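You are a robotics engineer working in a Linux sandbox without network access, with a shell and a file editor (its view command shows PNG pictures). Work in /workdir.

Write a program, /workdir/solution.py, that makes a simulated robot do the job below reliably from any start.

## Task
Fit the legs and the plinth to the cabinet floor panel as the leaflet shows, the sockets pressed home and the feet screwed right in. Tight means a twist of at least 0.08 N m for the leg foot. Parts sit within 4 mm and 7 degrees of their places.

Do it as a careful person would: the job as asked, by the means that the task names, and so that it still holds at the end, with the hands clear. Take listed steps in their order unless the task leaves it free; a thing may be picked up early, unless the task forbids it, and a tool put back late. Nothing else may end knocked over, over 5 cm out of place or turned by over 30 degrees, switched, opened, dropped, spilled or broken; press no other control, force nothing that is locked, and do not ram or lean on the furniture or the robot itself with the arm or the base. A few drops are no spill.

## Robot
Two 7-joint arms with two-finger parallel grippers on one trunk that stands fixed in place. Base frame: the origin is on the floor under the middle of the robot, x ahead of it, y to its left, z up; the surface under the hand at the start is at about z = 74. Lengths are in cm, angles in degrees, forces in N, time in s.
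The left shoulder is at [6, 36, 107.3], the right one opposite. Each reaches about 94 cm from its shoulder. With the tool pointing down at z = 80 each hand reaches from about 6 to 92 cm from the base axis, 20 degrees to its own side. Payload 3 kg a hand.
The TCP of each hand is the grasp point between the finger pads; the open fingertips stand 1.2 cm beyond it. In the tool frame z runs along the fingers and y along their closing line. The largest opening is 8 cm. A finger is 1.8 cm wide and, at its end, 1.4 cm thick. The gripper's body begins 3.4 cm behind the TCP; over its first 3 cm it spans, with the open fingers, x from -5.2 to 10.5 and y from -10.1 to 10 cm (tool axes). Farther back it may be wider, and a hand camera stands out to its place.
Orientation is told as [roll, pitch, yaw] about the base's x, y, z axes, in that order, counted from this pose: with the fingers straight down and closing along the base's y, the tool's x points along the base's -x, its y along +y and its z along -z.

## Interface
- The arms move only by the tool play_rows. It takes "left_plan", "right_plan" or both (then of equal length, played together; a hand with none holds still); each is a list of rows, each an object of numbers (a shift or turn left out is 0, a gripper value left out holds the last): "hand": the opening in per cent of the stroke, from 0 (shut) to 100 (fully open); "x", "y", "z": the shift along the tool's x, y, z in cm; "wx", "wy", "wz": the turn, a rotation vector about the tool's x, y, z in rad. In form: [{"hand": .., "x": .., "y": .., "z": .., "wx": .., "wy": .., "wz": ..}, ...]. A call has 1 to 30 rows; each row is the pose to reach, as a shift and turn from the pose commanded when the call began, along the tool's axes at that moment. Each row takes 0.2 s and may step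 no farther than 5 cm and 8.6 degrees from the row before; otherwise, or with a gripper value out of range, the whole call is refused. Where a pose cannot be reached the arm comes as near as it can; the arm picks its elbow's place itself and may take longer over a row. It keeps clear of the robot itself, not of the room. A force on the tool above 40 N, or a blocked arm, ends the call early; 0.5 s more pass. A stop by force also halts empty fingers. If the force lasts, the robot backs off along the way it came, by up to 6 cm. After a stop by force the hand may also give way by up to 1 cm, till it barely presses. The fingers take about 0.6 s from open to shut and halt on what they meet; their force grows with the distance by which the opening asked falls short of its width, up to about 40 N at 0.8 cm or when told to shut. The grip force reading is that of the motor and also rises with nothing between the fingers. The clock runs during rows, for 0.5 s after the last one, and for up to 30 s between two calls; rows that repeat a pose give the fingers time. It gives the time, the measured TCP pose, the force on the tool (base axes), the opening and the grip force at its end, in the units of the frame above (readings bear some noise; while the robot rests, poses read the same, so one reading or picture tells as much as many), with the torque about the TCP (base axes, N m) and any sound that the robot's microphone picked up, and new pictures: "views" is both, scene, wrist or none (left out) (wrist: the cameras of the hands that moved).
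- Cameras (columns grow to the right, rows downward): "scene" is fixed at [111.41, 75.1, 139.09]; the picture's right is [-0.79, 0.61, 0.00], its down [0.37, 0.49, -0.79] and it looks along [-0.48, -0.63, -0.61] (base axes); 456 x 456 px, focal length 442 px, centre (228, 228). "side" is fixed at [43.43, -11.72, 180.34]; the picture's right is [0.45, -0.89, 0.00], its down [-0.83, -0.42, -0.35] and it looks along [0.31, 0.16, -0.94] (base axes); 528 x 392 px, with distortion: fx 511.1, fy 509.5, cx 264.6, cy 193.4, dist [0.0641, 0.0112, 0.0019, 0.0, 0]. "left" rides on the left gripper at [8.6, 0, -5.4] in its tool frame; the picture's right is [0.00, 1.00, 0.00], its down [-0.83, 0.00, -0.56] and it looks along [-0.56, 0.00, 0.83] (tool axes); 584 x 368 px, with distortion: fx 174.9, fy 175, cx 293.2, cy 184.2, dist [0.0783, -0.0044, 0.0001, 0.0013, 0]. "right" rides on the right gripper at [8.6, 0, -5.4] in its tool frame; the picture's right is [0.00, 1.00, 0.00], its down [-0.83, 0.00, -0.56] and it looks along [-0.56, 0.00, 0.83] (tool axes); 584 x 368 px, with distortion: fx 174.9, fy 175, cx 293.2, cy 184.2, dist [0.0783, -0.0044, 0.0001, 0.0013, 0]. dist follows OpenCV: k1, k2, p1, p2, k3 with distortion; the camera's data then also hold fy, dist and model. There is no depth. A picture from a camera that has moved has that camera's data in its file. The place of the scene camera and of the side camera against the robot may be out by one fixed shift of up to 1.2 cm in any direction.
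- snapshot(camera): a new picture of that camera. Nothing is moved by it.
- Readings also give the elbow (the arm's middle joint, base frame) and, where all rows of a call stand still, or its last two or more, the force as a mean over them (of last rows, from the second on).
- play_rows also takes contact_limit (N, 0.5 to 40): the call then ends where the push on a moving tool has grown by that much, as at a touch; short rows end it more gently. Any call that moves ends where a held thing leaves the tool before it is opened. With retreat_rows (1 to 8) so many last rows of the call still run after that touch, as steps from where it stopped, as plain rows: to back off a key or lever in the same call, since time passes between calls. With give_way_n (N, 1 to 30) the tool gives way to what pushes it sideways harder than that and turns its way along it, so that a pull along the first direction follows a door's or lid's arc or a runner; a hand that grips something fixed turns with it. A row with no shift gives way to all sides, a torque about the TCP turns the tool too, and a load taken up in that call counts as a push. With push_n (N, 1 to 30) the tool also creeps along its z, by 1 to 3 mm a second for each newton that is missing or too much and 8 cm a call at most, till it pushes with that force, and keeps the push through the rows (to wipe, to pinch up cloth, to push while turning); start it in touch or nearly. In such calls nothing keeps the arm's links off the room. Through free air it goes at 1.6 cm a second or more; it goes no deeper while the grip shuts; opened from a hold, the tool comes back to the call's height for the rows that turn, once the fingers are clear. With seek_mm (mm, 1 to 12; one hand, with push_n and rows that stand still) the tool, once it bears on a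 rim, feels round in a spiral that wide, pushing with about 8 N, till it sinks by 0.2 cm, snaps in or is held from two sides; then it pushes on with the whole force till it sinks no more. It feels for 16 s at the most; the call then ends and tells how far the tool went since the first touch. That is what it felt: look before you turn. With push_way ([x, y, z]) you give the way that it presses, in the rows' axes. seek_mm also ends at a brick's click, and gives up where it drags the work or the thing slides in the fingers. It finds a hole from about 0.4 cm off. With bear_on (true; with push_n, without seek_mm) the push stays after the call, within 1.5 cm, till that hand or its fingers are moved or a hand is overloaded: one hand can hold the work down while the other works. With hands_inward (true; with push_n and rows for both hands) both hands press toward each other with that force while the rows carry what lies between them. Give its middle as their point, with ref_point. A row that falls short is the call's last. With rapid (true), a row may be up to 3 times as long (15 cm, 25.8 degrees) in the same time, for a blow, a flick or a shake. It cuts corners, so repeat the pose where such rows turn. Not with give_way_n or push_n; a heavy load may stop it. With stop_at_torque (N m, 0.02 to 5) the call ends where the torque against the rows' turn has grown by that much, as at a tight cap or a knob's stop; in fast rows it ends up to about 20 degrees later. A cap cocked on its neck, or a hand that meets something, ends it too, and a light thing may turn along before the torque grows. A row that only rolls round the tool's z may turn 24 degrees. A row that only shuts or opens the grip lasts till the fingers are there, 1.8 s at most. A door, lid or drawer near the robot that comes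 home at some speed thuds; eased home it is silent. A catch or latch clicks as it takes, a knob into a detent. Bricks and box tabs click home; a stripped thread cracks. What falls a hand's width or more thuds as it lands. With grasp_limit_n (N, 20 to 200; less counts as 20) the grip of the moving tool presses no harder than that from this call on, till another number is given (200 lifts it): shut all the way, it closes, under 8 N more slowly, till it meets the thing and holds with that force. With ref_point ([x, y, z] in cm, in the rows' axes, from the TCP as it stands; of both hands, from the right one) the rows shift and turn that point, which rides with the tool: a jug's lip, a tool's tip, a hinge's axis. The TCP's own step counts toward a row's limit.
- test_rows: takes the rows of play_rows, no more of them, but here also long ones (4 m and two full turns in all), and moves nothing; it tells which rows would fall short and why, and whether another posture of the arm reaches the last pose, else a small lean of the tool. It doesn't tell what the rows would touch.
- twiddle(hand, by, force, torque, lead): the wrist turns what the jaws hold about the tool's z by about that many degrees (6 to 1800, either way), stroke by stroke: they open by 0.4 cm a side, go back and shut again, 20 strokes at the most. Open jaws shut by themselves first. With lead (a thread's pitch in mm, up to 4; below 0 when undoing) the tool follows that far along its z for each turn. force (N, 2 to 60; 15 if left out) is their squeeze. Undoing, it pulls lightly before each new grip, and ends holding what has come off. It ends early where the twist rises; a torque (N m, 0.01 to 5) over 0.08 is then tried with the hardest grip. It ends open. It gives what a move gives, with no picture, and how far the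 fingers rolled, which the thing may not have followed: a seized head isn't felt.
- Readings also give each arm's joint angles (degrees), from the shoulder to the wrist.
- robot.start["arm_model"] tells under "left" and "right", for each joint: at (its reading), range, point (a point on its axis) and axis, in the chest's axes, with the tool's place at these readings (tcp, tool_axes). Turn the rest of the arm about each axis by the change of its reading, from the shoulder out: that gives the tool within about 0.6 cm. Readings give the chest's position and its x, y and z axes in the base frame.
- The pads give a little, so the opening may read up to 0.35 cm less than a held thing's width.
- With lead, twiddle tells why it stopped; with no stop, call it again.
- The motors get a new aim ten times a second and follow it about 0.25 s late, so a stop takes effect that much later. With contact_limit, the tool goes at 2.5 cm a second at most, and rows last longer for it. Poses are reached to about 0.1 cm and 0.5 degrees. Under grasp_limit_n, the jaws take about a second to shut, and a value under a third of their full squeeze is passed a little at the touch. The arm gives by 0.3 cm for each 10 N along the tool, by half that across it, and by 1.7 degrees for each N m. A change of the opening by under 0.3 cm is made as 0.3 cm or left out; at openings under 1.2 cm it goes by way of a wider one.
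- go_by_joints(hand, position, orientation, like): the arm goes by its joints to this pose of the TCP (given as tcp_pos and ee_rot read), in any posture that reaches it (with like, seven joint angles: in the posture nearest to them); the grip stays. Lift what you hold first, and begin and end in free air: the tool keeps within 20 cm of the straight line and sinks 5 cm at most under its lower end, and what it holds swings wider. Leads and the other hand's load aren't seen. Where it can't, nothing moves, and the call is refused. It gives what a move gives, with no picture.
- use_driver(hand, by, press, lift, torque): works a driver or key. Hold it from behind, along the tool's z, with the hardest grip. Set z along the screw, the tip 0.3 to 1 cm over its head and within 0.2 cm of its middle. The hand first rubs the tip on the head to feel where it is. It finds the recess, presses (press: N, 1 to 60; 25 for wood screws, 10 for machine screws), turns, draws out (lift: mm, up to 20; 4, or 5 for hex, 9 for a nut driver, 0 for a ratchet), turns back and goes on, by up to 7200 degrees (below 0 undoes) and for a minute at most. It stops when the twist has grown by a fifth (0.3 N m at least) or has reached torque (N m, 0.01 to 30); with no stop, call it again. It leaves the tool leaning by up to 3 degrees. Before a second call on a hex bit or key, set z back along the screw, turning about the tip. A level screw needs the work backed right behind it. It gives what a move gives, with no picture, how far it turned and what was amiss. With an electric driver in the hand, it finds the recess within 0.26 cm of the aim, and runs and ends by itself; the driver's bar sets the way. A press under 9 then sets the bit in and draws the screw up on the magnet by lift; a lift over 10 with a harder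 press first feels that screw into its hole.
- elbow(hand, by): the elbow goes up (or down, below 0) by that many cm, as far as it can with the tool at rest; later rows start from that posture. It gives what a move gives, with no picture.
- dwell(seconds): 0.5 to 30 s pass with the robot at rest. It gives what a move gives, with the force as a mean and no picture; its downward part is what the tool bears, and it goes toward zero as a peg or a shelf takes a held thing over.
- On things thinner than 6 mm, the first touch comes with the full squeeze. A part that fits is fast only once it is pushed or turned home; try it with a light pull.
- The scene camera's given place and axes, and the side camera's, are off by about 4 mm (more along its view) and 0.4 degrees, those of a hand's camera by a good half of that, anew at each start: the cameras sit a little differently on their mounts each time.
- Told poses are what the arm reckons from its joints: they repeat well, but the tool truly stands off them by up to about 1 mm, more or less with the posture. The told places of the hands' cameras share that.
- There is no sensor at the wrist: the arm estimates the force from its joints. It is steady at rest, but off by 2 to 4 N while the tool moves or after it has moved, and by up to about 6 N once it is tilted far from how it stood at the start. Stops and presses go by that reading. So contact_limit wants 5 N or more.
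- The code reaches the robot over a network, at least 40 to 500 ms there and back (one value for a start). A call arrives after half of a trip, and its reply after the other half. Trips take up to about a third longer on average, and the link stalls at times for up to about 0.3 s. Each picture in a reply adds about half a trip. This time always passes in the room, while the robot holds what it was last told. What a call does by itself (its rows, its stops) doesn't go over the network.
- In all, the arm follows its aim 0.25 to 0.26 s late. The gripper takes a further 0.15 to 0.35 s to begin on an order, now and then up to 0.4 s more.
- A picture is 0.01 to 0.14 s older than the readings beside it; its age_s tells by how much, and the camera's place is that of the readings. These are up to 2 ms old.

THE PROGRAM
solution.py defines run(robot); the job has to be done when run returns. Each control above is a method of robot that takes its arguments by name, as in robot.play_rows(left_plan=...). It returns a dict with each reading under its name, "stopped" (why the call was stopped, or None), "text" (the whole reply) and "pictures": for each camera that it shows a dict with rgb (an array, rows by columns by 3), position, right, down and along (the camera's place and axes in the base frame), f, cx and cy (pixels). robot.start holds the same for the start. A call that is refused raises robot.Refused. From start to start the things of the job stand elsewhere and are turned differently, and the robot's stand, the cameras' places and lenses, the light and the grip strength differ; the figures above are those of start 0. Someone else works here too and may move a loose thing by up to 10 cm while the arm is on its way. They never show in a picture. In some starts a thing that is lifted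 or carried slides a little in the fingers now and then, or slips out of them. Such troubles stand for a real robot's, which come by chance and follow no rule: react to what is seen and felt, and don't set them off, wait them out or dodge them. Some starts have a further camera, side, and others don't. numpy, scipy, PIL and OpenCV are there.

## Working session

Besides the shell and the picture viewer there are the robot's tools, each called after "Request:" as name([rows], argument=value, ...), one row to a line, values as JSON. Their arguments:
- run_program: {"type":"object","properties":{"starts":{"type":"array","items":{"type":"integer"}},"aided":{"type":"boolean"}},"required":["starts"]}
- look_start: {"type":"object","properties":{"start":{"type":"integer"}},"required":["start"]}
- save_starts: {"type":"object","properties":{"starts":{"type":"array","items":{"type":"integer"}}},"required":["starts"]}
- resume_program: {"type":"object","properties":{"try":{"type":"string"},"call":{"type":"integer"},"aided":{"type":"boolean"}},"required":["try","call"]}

Start 0 reads:
time_s: 0.0
left_tcp_pos: [59.21, 36.71, 98.97]
left_ee_rot: [0.0, 0.0, 0.0]
left_ft_force: [0.0, 0.0, 0.0]
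left_wrist_torque: [0.0, 0.0, 0.0]
left_gripper_width: 7.99
left_finger_force: 0.0
left_joint angles: [-0.8, 3.0, 0.0, 127.7, 0.0, 49.3, -0.8]
left_elbow: [15.9, 36.09, 138.4]
right_tcp_pos: [57.42, -16.63, 102.96]
right_ee_rot: [0.0, 0.0, 0.0]
right_ft_force: [0.0, 0.0, 0.0]
right_wrist_torque: [0.0, 0.0, 0.0]
right_gripper_width: 7.99
right_finger_force: 0.1
right_joint angles: [15.9, 2.8, 4.8, 121.5, -0.3, 55.7, 20.8]
right_elbow: [15.19, -32.72, 138.5]
chest position: [0.01, -0.01, 107.31]
chest axes: [[1.0, 0.0, 0.0], [0.0, 1.0, 0.0], [0.0, 0.0, 1.0]]
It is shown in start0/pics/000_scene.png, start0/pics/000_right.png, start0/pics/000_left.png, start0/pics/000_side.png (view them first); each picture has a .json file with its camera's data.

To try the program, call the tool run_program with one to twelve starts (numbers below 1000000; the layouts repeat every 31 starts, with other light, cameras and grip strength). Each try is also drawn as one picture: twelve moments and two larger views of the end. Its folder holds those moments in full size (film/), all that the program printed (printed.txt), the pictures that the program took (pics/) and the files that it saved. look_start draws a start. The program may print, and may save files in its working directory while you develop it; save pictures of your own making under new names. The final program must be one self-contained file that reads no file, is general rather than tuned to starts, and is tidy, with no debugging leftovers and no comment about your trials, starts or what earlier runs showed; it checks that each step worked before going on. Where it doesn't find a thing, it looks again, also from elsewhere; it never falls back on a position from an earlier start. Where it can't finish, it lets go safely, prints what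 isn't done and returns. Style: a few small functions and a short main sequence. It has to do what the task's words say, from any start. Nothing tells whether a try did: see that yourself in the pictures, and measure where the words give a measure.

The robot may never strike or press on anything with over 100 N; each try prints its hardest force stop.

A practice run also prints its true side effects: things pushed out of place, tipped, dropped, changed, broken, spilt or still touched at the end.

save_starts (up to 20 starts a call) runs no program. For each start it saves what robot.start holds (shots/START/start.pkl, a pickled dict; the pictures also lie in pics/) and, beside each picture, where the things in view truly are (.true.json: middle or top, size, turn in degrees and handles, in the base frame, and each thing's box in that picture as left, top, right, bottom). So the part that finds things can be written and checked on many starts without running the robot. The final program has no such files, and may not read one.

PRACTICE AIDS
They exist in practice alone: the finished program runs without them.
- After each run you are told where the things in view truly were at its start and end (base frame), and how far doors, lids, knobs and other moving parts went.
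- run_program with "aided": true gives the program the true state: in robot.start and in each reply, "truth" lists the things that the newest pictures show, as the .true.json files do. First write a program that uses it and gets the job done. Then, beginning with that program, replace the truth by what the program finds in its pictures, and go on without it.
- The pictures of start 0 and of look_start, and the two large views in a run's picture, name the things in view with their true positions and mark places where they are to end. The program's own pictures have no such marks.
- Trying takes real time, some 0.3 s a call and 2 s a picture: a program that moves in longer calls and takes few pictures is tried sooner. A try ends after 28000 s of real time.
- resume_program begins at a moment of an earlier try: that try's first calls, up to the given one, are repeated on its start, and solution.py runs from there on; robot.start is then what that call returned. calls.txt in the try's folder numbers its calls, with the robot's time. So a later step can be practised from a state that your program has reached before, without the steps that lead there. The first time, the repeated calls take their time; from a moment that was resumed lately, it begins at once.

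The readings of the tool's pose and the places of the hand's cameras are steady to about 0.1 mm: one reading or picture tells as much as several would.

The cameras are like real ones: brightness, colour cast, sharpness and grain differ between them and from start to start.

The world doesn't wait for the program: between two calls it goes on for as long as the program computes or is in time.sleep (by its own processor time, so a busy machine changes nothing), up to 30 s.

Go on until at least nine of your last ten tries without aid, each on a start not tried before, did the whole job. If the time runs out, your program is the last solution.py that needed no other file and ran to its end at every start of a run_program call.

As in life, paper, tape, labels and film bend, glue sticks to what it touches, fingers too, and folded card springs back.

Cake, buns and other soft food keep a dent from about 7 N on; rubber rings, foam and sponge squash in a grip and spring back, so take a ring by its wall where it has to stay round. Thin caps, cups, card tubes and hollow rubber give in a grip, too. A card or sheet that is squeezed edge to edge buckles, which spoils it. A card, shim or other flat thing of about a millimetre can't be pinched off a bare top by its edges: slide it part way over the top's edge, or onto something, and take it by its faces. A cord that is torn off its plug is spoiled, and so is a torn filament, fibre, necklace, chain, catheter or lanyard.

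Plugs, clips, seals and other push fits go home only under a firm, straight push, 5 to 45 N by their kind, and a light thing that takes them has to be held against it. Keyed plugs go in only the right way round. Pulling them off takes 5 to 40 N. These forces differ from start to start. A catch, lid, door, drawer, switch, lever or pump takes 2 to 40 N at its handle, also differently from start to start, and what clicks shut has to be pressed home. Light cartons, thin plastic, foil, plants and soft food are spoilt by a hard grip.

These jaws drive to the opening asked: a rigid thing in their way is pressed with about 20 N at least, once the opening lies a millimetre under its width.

```bash
cd /workdir; ls -laR . | head -60; nproc; free -g; python3 -c "import sys, numpy, scipy, cv2, PIL; print(sys.version, numpy.__version__, scipy.__version__, cv2.__version__, PIL.__version__)"; for f in start0/pics/*.json; do echo $f; cat $f; echo; done
```

```text
.:
total 16
drwxr-xr-x  4 agent agent 4096 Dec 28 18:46 .
drwxr-xr-x 22 root  root  4096 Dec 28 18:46 ..
drwxr-xr-x  2 agent agent 4096 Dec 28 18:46 pics
drwxr-xr-x  3 agent agent 4096 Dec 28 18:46 start0

./pics:
total 8
drwxr-xr-x 2 agent agent 4096 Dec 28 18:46 .
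drwxr-xr-x 4 agent agent 4096 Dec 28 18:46 ..

./start0:
total 12
drwxr-xr-x 3 agent agent 4096 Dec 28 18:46 .
drwxr-xr-x 4 agent agent 4096 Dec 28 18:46 ..
drwxr-xr-x 2 agent agent 4096 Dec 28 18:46 pics

./start0/pics:
total 1304
drwxr-xr-x 2 agent agent   4096 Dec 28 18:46 .
drwxr-xr-x 3 agent agent   4096 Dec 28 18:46 ..
-rw-r--r-- 1 agent agent    272 Jan  1  1970 000_left.json
-rw-r--r-- 1 agent agent 277969 Jan  1  1970 000_left.png
-rw-r--r-- 1 agent agent    271 Jan  1  1970 000_right.json
-rw-r--r-- 1 agent agent 367410 Jan  1  1970 000_right.png
-rw-r--r-- 1 agent agent    195 Jan  1  1970 000_scene.json
-rw-r--r-- 1 agent agent 354082 Jan  1  1970 000_scene.png
-rw-r--r-- 1 agent agent    270 Jan  1  1970 000_side.json
-rw-r--r-- 1 agent agent 304027 Jan  1  1970 000_side.png
2
               total        used        free      shared  buff/cache   available
Mem:               3           0           3           0           0           3
Swap:              0           0           0
3.13.15 (main, Aug  5 2026, 12:25:43) [GCC 15.3.0] 2.3.5 1.16.1 4.12.0 12.3.0
start0/pics/000_left.json
{"position": [50.54, 36.72, 104.39], "right": [0.0008, 1.0, 0.0001], "down": [0.8267, -0.0008, 0.5626], "along": [0.5626, -0.0004, -0.8267], "f": 174.9, "cx": 293.2, "cy": 184.2, "fy": 175.0, "dist": [0.0783, -0.0044, 0.0001, 0.0013, 0], "model": "radial", "age_s": 0.083}
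start0/pics/000_right.json
{"position": [48.86, -16.67, 108.45], "right": [0.0001, 1.0, -0.0], "down": [0.8269, -0.0001, 0.5624], "along": [0.5624, -0.0002, -0.8269], "f": 174.9, "cx": 293.2, "cy": 184.2, "fy": 175.0, "dist": [0.0783, -0.0044, 0.0001, 0.0013, 0], "model": "radial", "age_s": 0.092}
start0/pics/000_scene.json
{"position": [111.41, 75.1, 139.09], "right": [-0.7929, 0.6094, 0.0], "down": [0.3729, 0.4851, -0.7909], "along": [-0.482, -0.6271, -0.6119], "f": 442.4, "cx": 228.0, "cy": 228.0, "age_s": 0.098}
start0/pics/000_side.json
{"position": [43.43, -11.72, 180.34], "right": [0.4514, -0.8923, 0.0], "down": [-0.835, -0.4225, -0.3526], "along": [0.3146, 0.1592, -0.9358], "f": 511.1, "cx": 264.6, "cy": 193.4, "fy": 509.5, "dist": [0.0641, 0.0112, 0.0019, 0.0, 0], "model": "radial", "age_s": 0.094}
```

View /workdir/start0/pics/000_scene.png

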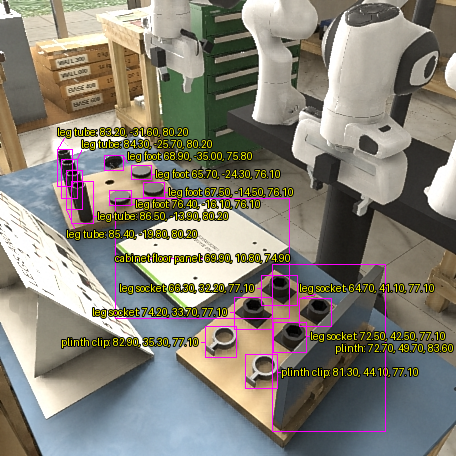

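View /workdir/start0/pics/000_right.png

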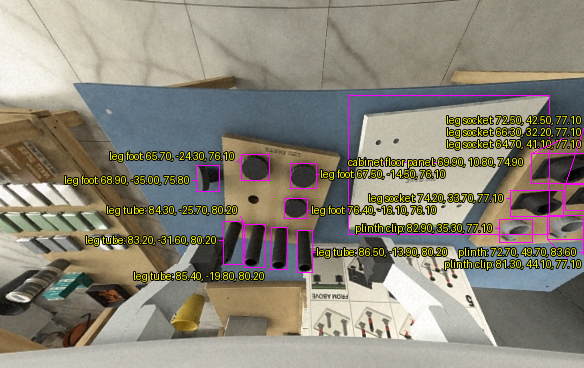

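View /workdir/start0/pics/000_left.png

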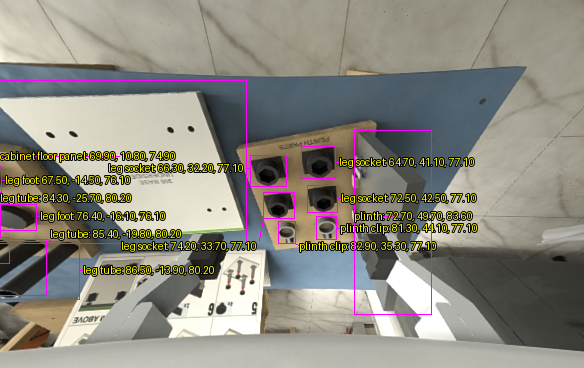

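View /workdir/start0/pics/000_side.png

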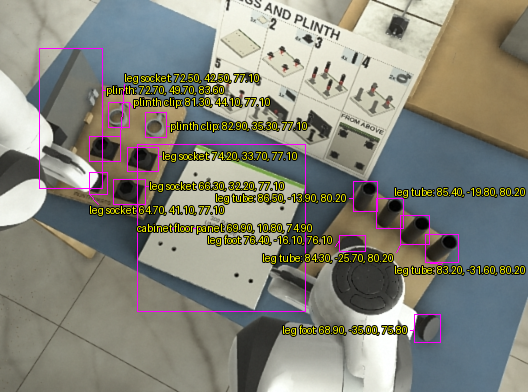

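Request:
save_starts(starts=[0,1,2,3,4,5,6,7,8,9,10,11,12,13,14,15])

```text
shots/0: start.pkl, pics/000_scene.true.json, pics/000_right.true.json, pics/000_left.true.json, pics/000_side.true.json
shots/1: start.pkl, pics/000_scene.true.json, pics/000_right.true.json, pics/000_left.true.json, pics/000_side.true.json
shots/2: start.pkl, pics/000_scene.true.json, pics/000_right.true.json, pics/000_left.true.json, pics/000_side.true.json
shots/3: start.pkl, pics/000_scene.true.json, pics/000_right.true.json, pics/000_left.true.json, pics/000_side.true.json
shots/4: start.pkl, pics/000_scene.true.json, pics/000_right.true.json, pics/000_left.true.json, pics/000_side.true.json
shots/5: start.pkl, pics/000_scene.true.json, pics/000_right.true.json, pics/000_left.true.json, pics/000_side.true.json
shots/6: start.pkl, pics/000_scene.true.json, pics/000_right.true.json, pics/000_left.true.json, pics/000_side.true.json
shots/7: start.pkl, pics/000_scene.true.json, pics/000_right.true.json, pics/000_left.true.json, pics/000_side.true.json
shots/8: start.pkl, pics/000_scene.true.json, pics/000_right.true.json, pics/000_left.true.json, pics/000_side.true.json
shots/9: start.pkl, pics/000_scene.true.json, pics/000_right.true.json, pics/000_left.true.json, pics/000_side.true.json
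shots/10: start.pkl, pics/000_scene.true.json, pics/000_right.true.json, pics/000_left.true.json, pics/000_side.true.json
shots/11: start.pkl, pics/000_scene.true.json, pics/000_right.true.json, pics/000_left.true.json, pics/000_side.true.json
shots/12: start.pkl, pics/000_scene.true.json, pics/000_right.true.json, pics/000_left.true.json, pics/000_side.true.json
shots/13: start.pkl, pics/000_scene.true.json, pics/000_right.true.json, pics/000_left.true.json, pics/000_side.true.json
shots/14: start.pkl, pics/000_scene.true.json, pics/000_right.true.json, pics/000_left.true.json, pics/000_side.true.json
shots/15: start.pkl, pics/000_scene.true.json, pics/000_right.true.json, pics/000_left.true.json, pics/000_side.true.json
```

```bash
cd /workdir; ls -R shots/0; cat shots/0/pics/000_scene.true.json; python3 -c "
import pickle
s=pickle.load(open('shots/0/start.pkl','rb'))
for k,v in s.items():
    if k=='pictures':
        for c,p in v.items(): print(c,{a:(b if a!='rgb' else b.shape) for a,b in p.items()})
    else: print(k,':',v)
"
```

```text
shots/0:
pics
start.pkl

shots/0/pics:
000_left.json
000_left.png
000_left.true.json
000_right.json
000_right.png
000_right.true.json
000_scene.json
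000_scene.png
000_scene.true.json
000_side.json
000_side.png
000_side.true.json
{"time_s": 0.0, "things": [{"name": "cabinet floor panel", "centre": [69.9, 10.8, 74.9], "size": [26.4, 29.2, 1.8], "yaw": -86.0, "tilt": 0, "foot_top_z": [74.0, 75.8], "box": [115, 198, 289, 318]}, {"name": "leg tube", "centre": [86.5, -13.9, 80.2], "size": [3.2, 3.2, 11.6], "yaw": -100.0, "tilt": 0, "foot_top_z": [74.4, 86.0], "box": [71, 181, 93, 223]}, {"name": "leg tube", "centre": [85.4, -19.8, 80.2], "size": [3.2, 3.2, 11.6], "yaw": -100.0, "tilt": 0, "foot_top_z": [74.4, 86.0], "box": [66, 170, 82, 209]}, {"name": "leg tube", "centre": [84.3, -25.7, 80.2], "size": [3.2, 3.2, 11.6], "yaw": -100.0, "tilt": 0, "foot_top_z": [74.4, 86.0], "box": [61, 159, 77, 198]}, {"name": "leg tube", "centre": [83.2, -31.6, 80.2], "size": [3.2, 3.2, 11.6], "yaw": -100.0, "tilt": 0, "foot_top_z": [74.4, 86.0], "box": [57, 149, 72, 186]}, {"name": "plinth clip", "centre": [81.3, 44.1, 77.1], "size": [4.1, 5.8, 1.4], "yaw": -80.0, "tilt": 0, "foot_top_z": [76.4, 77.8], "box": [245, 354, 277, 388]}, {"name": "plinth clip", "centre": [82.9, 35.3, 77.1], "size": [4.1, 5.8, 1.4], "yaw": -80.0, "tilt": 0, "foot_top_z": [76.4, 77.8], "box": [205, 326, 236, 357]}, {"name": "plinth", "centre": [72.7, 49.7, 83.6], "size": [26.4, 2.5, 14.5], "yaw": 10.0, "tilt": 0, "foot_top_z": [76.4, 90.9], "box": [272, 264, 385, 431]}, {"name": "leg socket", "centre": [64.7, 41.1, 77.1], "size": [5.6, 4.4, 3.7], "yaw": -80.0, "tilt": 0, "foot_top_z": [75.3, 79.0], "box": [299, 298, 331, 326]}, {"name": "leg foot", "centre": [67.5, -14.5, 76.1], "size": [5.4, 5.4, 3.5], "yaw": -100.0, "tilt": 0, "foot_top_z": [74.4, 77.9], "box": [143, 182, 164, 197]}, {"name": "leg socket", "centre": [66.3, 32.2, 77.1], "size": [5.6, 4.4, 3.7],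 "yaw": -80.0, "tilt": 0, "foot_top_z": [75.3, 79.0], "box": [261, 275, 297, 305]}, {"name": "leg foot", "centre": [68.9, -35.0, 75.8], "size": [5.4, 5.4, 3.5], "yaw": -85.0, "tilt": 55, "foot_top_z": [72.2, 79.4], "box": [104, 155, 123, 170]}, {"name": "leg socket", "centre": [72.5, 42.5, 77.1], "size": [5.6, 4.4, 3.7], "yaw": -80.0, "tilt": 0, "foot_top_z": [75.3, 79.0], "box": [273, 322, 306, 352]}, {"name": "leg foot", "centre": [76.4, -16.1, 76.1], "size": [5.4, 5.4, 3.5], "yaw": -100.0, "tilt": 0, "foot_top_z": [74.4, 77.9], "box": [109, 190, 131, 205]}, {"name": "leg socket", "centre": [74.2, 33.7, 77.1], "size": [5.6, 4.4, 3.7], "yaw": -80.0, "tilt": 0, "foot_top_z": [75.3, 79.0], "box": [234, 297, 272, 329]}, {"name": "leg foot", "centre": [65.7, -24.3, 76.1], "size": [5.4, 5.4, 3.5], "yaw": -123.0, "tilt": 0, "foot_top_z": [74.4, 77.9], "box": [131, 165, 151, 179]}]}stopped : None
text : time_s: 0.0
left_tcp_pos: [59.21, 36.71, 98.97]
left_ee_rot: [0.0, 0.0, 0.0]
left_ft_force: [0.0, 0.0, 0.0]
left_wrist_torque: [0.0, 0.0, 0.0]
left_gripper_width: 7.99
left_finger_force: 0.0
left_joint angles: [-0.8, 3.0, 0.0, 127.7, 0.0, 49.3, -0.8]
left_elbow: [15.9, 36.09, 138.4]
right_tcp_pos: [57.42, -16.63, 102.96]
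right_ee_rot: [0.0, 0.0, 0.0]
right_ft_force: [0.0, 0.0, 0.0]
right_wrist_torque: [0.0, 0.0, 0.0]
right_gripper_width: 7.99
right_finger_force: 0.1
right_joint angles: [15.9, 2.8, 4.8, 121.5, -0.3, 55.7, 20.8]
right_elbow: [15.19, -32.72, 138.5]
chest position: [0.01, -0.01, 107.31]
chest axes: [[1.0, 0.0, 0.0], [0.0, 1.0, 0.0], [0.0, 0.0, 1.0]]
time_s : 0.0
left_tcp_pos : [59.21, 36.71, 98.97]
left_ee_rot : [0.0, 0.0, 0.0]
left_ft_force : [0.0, 0.0, 0.0]
left_wrist_torque : [0.0, 0.0, 0.0]
left_gripper_width : 7.99
left_finger_force : 0.0
left_joint angles : [-0.8, 3.0, 0.0, 127.7, 0.0, 49.3, -0.8]
left_elbow : [15.9, 36.09, 138.4]
right_tcp_pos : [57.42, -16.63, 102.96]
right_ee_rot : [0.0, 0.0, 0.0]
right_ft_force : [0.0, 0.0, 0.0]
right_wrist_torque : [0.0, 0.0, 0.0]
right_gripper_width : 7.99
right_finger_force : 0.1
right_joint angles : [15.9, 2.8, 4.8, 121.5, -0.3, 55.7, 20.8]
right_elbow : [15.19, -32.72, 138.5]
chest position : [0.01, -0.01, 107.31]
chest axes : [[1.0, 0.0, 0.0], [0.0, 1.0, 0.0], [0.0, 0.0, 1.0]]
scene {'position': array([111.41,  75.1 , 139.09]), 'right': array([-0.7929,  0.6094,  0.    ]), 'down': array([ 0.3729,  0.4851, -0.7909]), 'along': array([-0.482 , -0.6271, -0.6119]), 'f': 442.4, 'cx': 228.0, 'cy': 228.0, 'age_s': 0.098, 'rgb': (456, 456, 3)}
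right {'position': array([ 48.86, -16.67, 108.45]), 'right': array([ 1.e-04,  1.e+00, -0.e+00]), 'down': array([ 8.269e-01, -1.000e-04,  5.624e-01]), 'along': array([ 5.624e-01, -2.000e-04, -8.269e-01]), 'f': 174.9, 'cx': 293.2, 'cy': 184.2, 'fy': 175.0, 'dist': array([ 0.0783, -0.0044,  0.0001,  0.0013,  0.    ]), 'model': 'radial', 'age_s': 0.092, 'rgb': (368, 584, 3)}
left {'position': array([ 50.54,  36.72, 104.39]), 'right': array([8.e-04, 1.e+00, 1.e-04]), 'down': array([ 8.267e-01, -8.000e-04,  5.626e-01]), 'along': array([ 5.626e-01, -4.000e-04, -8.267e-01]), 'f': 174.9, 'cx': 293.2, 'cy': 184.2, 'fy': 175.0, 'dist': array([ 0.0783, -0.0044,  0.0001,  0.0013,  0.    ]), 'model': 'radial', 'age_s': 0.083, 'rgb': (368, 584, 3)}
side {'position': array([ 43.43, -11.72, 180.34]), 'right': array([ 0.4514, -0.8923,  0.    ]), 'down': array([-0.835 , -0.4225, -0.3526]), 'along': array([ 0.3146,  0.1592, -0.9358]), 'f': 511.1, 'cx': 264.6, 'cy': 193.4, 'fy': 509.5, 'dist': array([0.0641, 0.0112, 0.0019, 0.    , 0.    ]), 'model': 'radial', 'age_s': 0.094, 'rgb': (392, 528, 3)}
arm_model : {'left': {'at': [-0.77, 2.97, 0.02, 127.69, -0.01, 49.31, -0.76], 'range': [[-164.0, 164.0], [-99.0, 99.0], [-164.0, 164.0], [6.0, 174.0], [-164.0, 164.0], [-33.0, 179.0], [-209.0, 119.0]], 'point': [[6.0, 36.0, 0.0], [6.0, 36.0, 0.0], [7.64, 36.02, 31.56], [15.88, 36.13, 31.13], [50.38, 36.58, 12.36], [50.38, 36.58, 12.36], [59.18, 36.7, 1.67]], 'axis': [[0.0, 0.0, -1.0], [-0.0134, 0.9999, 0.0], [-0.0519, -0.0007, -0.9987], [-0.0131, 0.9999, 0.0], [-0.7584, -0.0099, 0.6517], [-0.013, 0.9999, 0.0001], [-0.0004, -0.0001, 1.0]], 'slides': [False, False, False, False, False, False, False], 'tcp': [59.19, 36.7, -8.33], 'tool_axes': [[-1.0, 0.0003, -0.0004], [0.0003, 1.0, 0.0001], [0.0004, 0.0001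, -1.0]]}, 'right': {'at': [15.85, 2.77, 4.84, 121.51, -0.28, 55.72, 20.83], 'range': [[-164.0, 164.0], [-99.0, 99.0], [-164.0, 164.0], [6.0, 174.0], [-164.0, 164.0], [-33.0, 179.0], [-209.0, 119.0]], 'point': [[6.0, -36.0, 0.0], [6.0, -36.0, 0.0], [7.47, -35.58, 31.56], [15.18, -32.67, 31.17], [49.19, -19.76, 16.36], [49.19, -19.76, 16.36], [57.41, -16.63, 5.66]], 'axis': [[0.0, 0.0, 1.0], [-0.2732, 0.962, 0.0], [0.0465, 0.0132, 0.9988], [-0.3533, 0.9355, 0.0041], [0.7722, 0.2941, -0.5632], [-0.3559, 0.9345, 0.0], [0.0001, 0.0001, -1.0]], 'slides': [False, False, False, False, False, False, False], 'tcp': [57.42, -16.63, -4.34], 'tool_axes': [[-1.0, -0.0003, -0.0001], [-0.0003, 1.0, 0.0001], [0.0001, 0.0001, -1.0]]}}
```

Request:
save_starts(starts=[16,17,18,19,20,21,22,23,24,25,26,27,28,29,30])

```text
shots/16: start.pkl, pics/000_scene.true.json, pics/000_right.true.json, pics/000_left.true.json, pics/000_side.true.json
shots/17: start.pkl, pics/000_scene.true.json, pics/000_right.true.json, pics/000_left.true.json, pics/000_side.true.json
shots/18: start.pkl, pics/000_scene.true.json, pics/000_right.true.json, pics/000_left.true.json, pics/000_side.true.json
shots/19: start.pkl, pics/000_scene.true.json, pics/000_right.true.json, pics/000_left.true.json, pics/000_side.true.json
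shots/20: start.pkl, pics/000_scene.true.json, pics/000_right.true.json, pics/000_left.true.json, pics/000_side.true.json
shots/21: start.pkl, pics/000_scene.true.json, pics/000_right.true.json, pics/000_left.true.json, pics/000_side.true.json
shots/22: start.pkl, pics/000_scene.true.json, pics/000_right.true.json, pics/000_left.true.json, pics/000_side.true.json
shots/23: start.pkl, pics/000_scene.true.json, pics/000_right.true.json, pics/000_left.true.json, pics/000_side.true.json
shots/24: start.pkl, pics/000_scene.true.json, pics/000_right.true.json, pics/000_left.true.json, pics/000_side.true.json
shots/25: start.pkl, pics/000_scene.true.json, pics/000_right.true.json, pics/000_left.true.json, pics/000_side.true.json
shots/26: start.pkl, pics/000_scene.true.json, pics/000_right.true.json, pics/000_left.true.json, pics/000_side.true.json
shots/27: start.pkl, pics/000_scene.true.json, pics/000_right.true.json, pics/000_left.true.json, pics/000_side.true.json
shots/28: start.pkl, pics/000_scene.true.json, pics/000_right.true.json, pics/000_left.true.json, pics/000_side.true.json
shots/29: start.pkl, pics/000_scene.true.json, pics/000_right.true.json, pics/000_left.true.json, pics/000_side.true.json
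shots/30: start.pkl, pics/000_scene.true.json, pics/000_right.true.json, pics/000_left.true.json, pics/000_side.true.json
```

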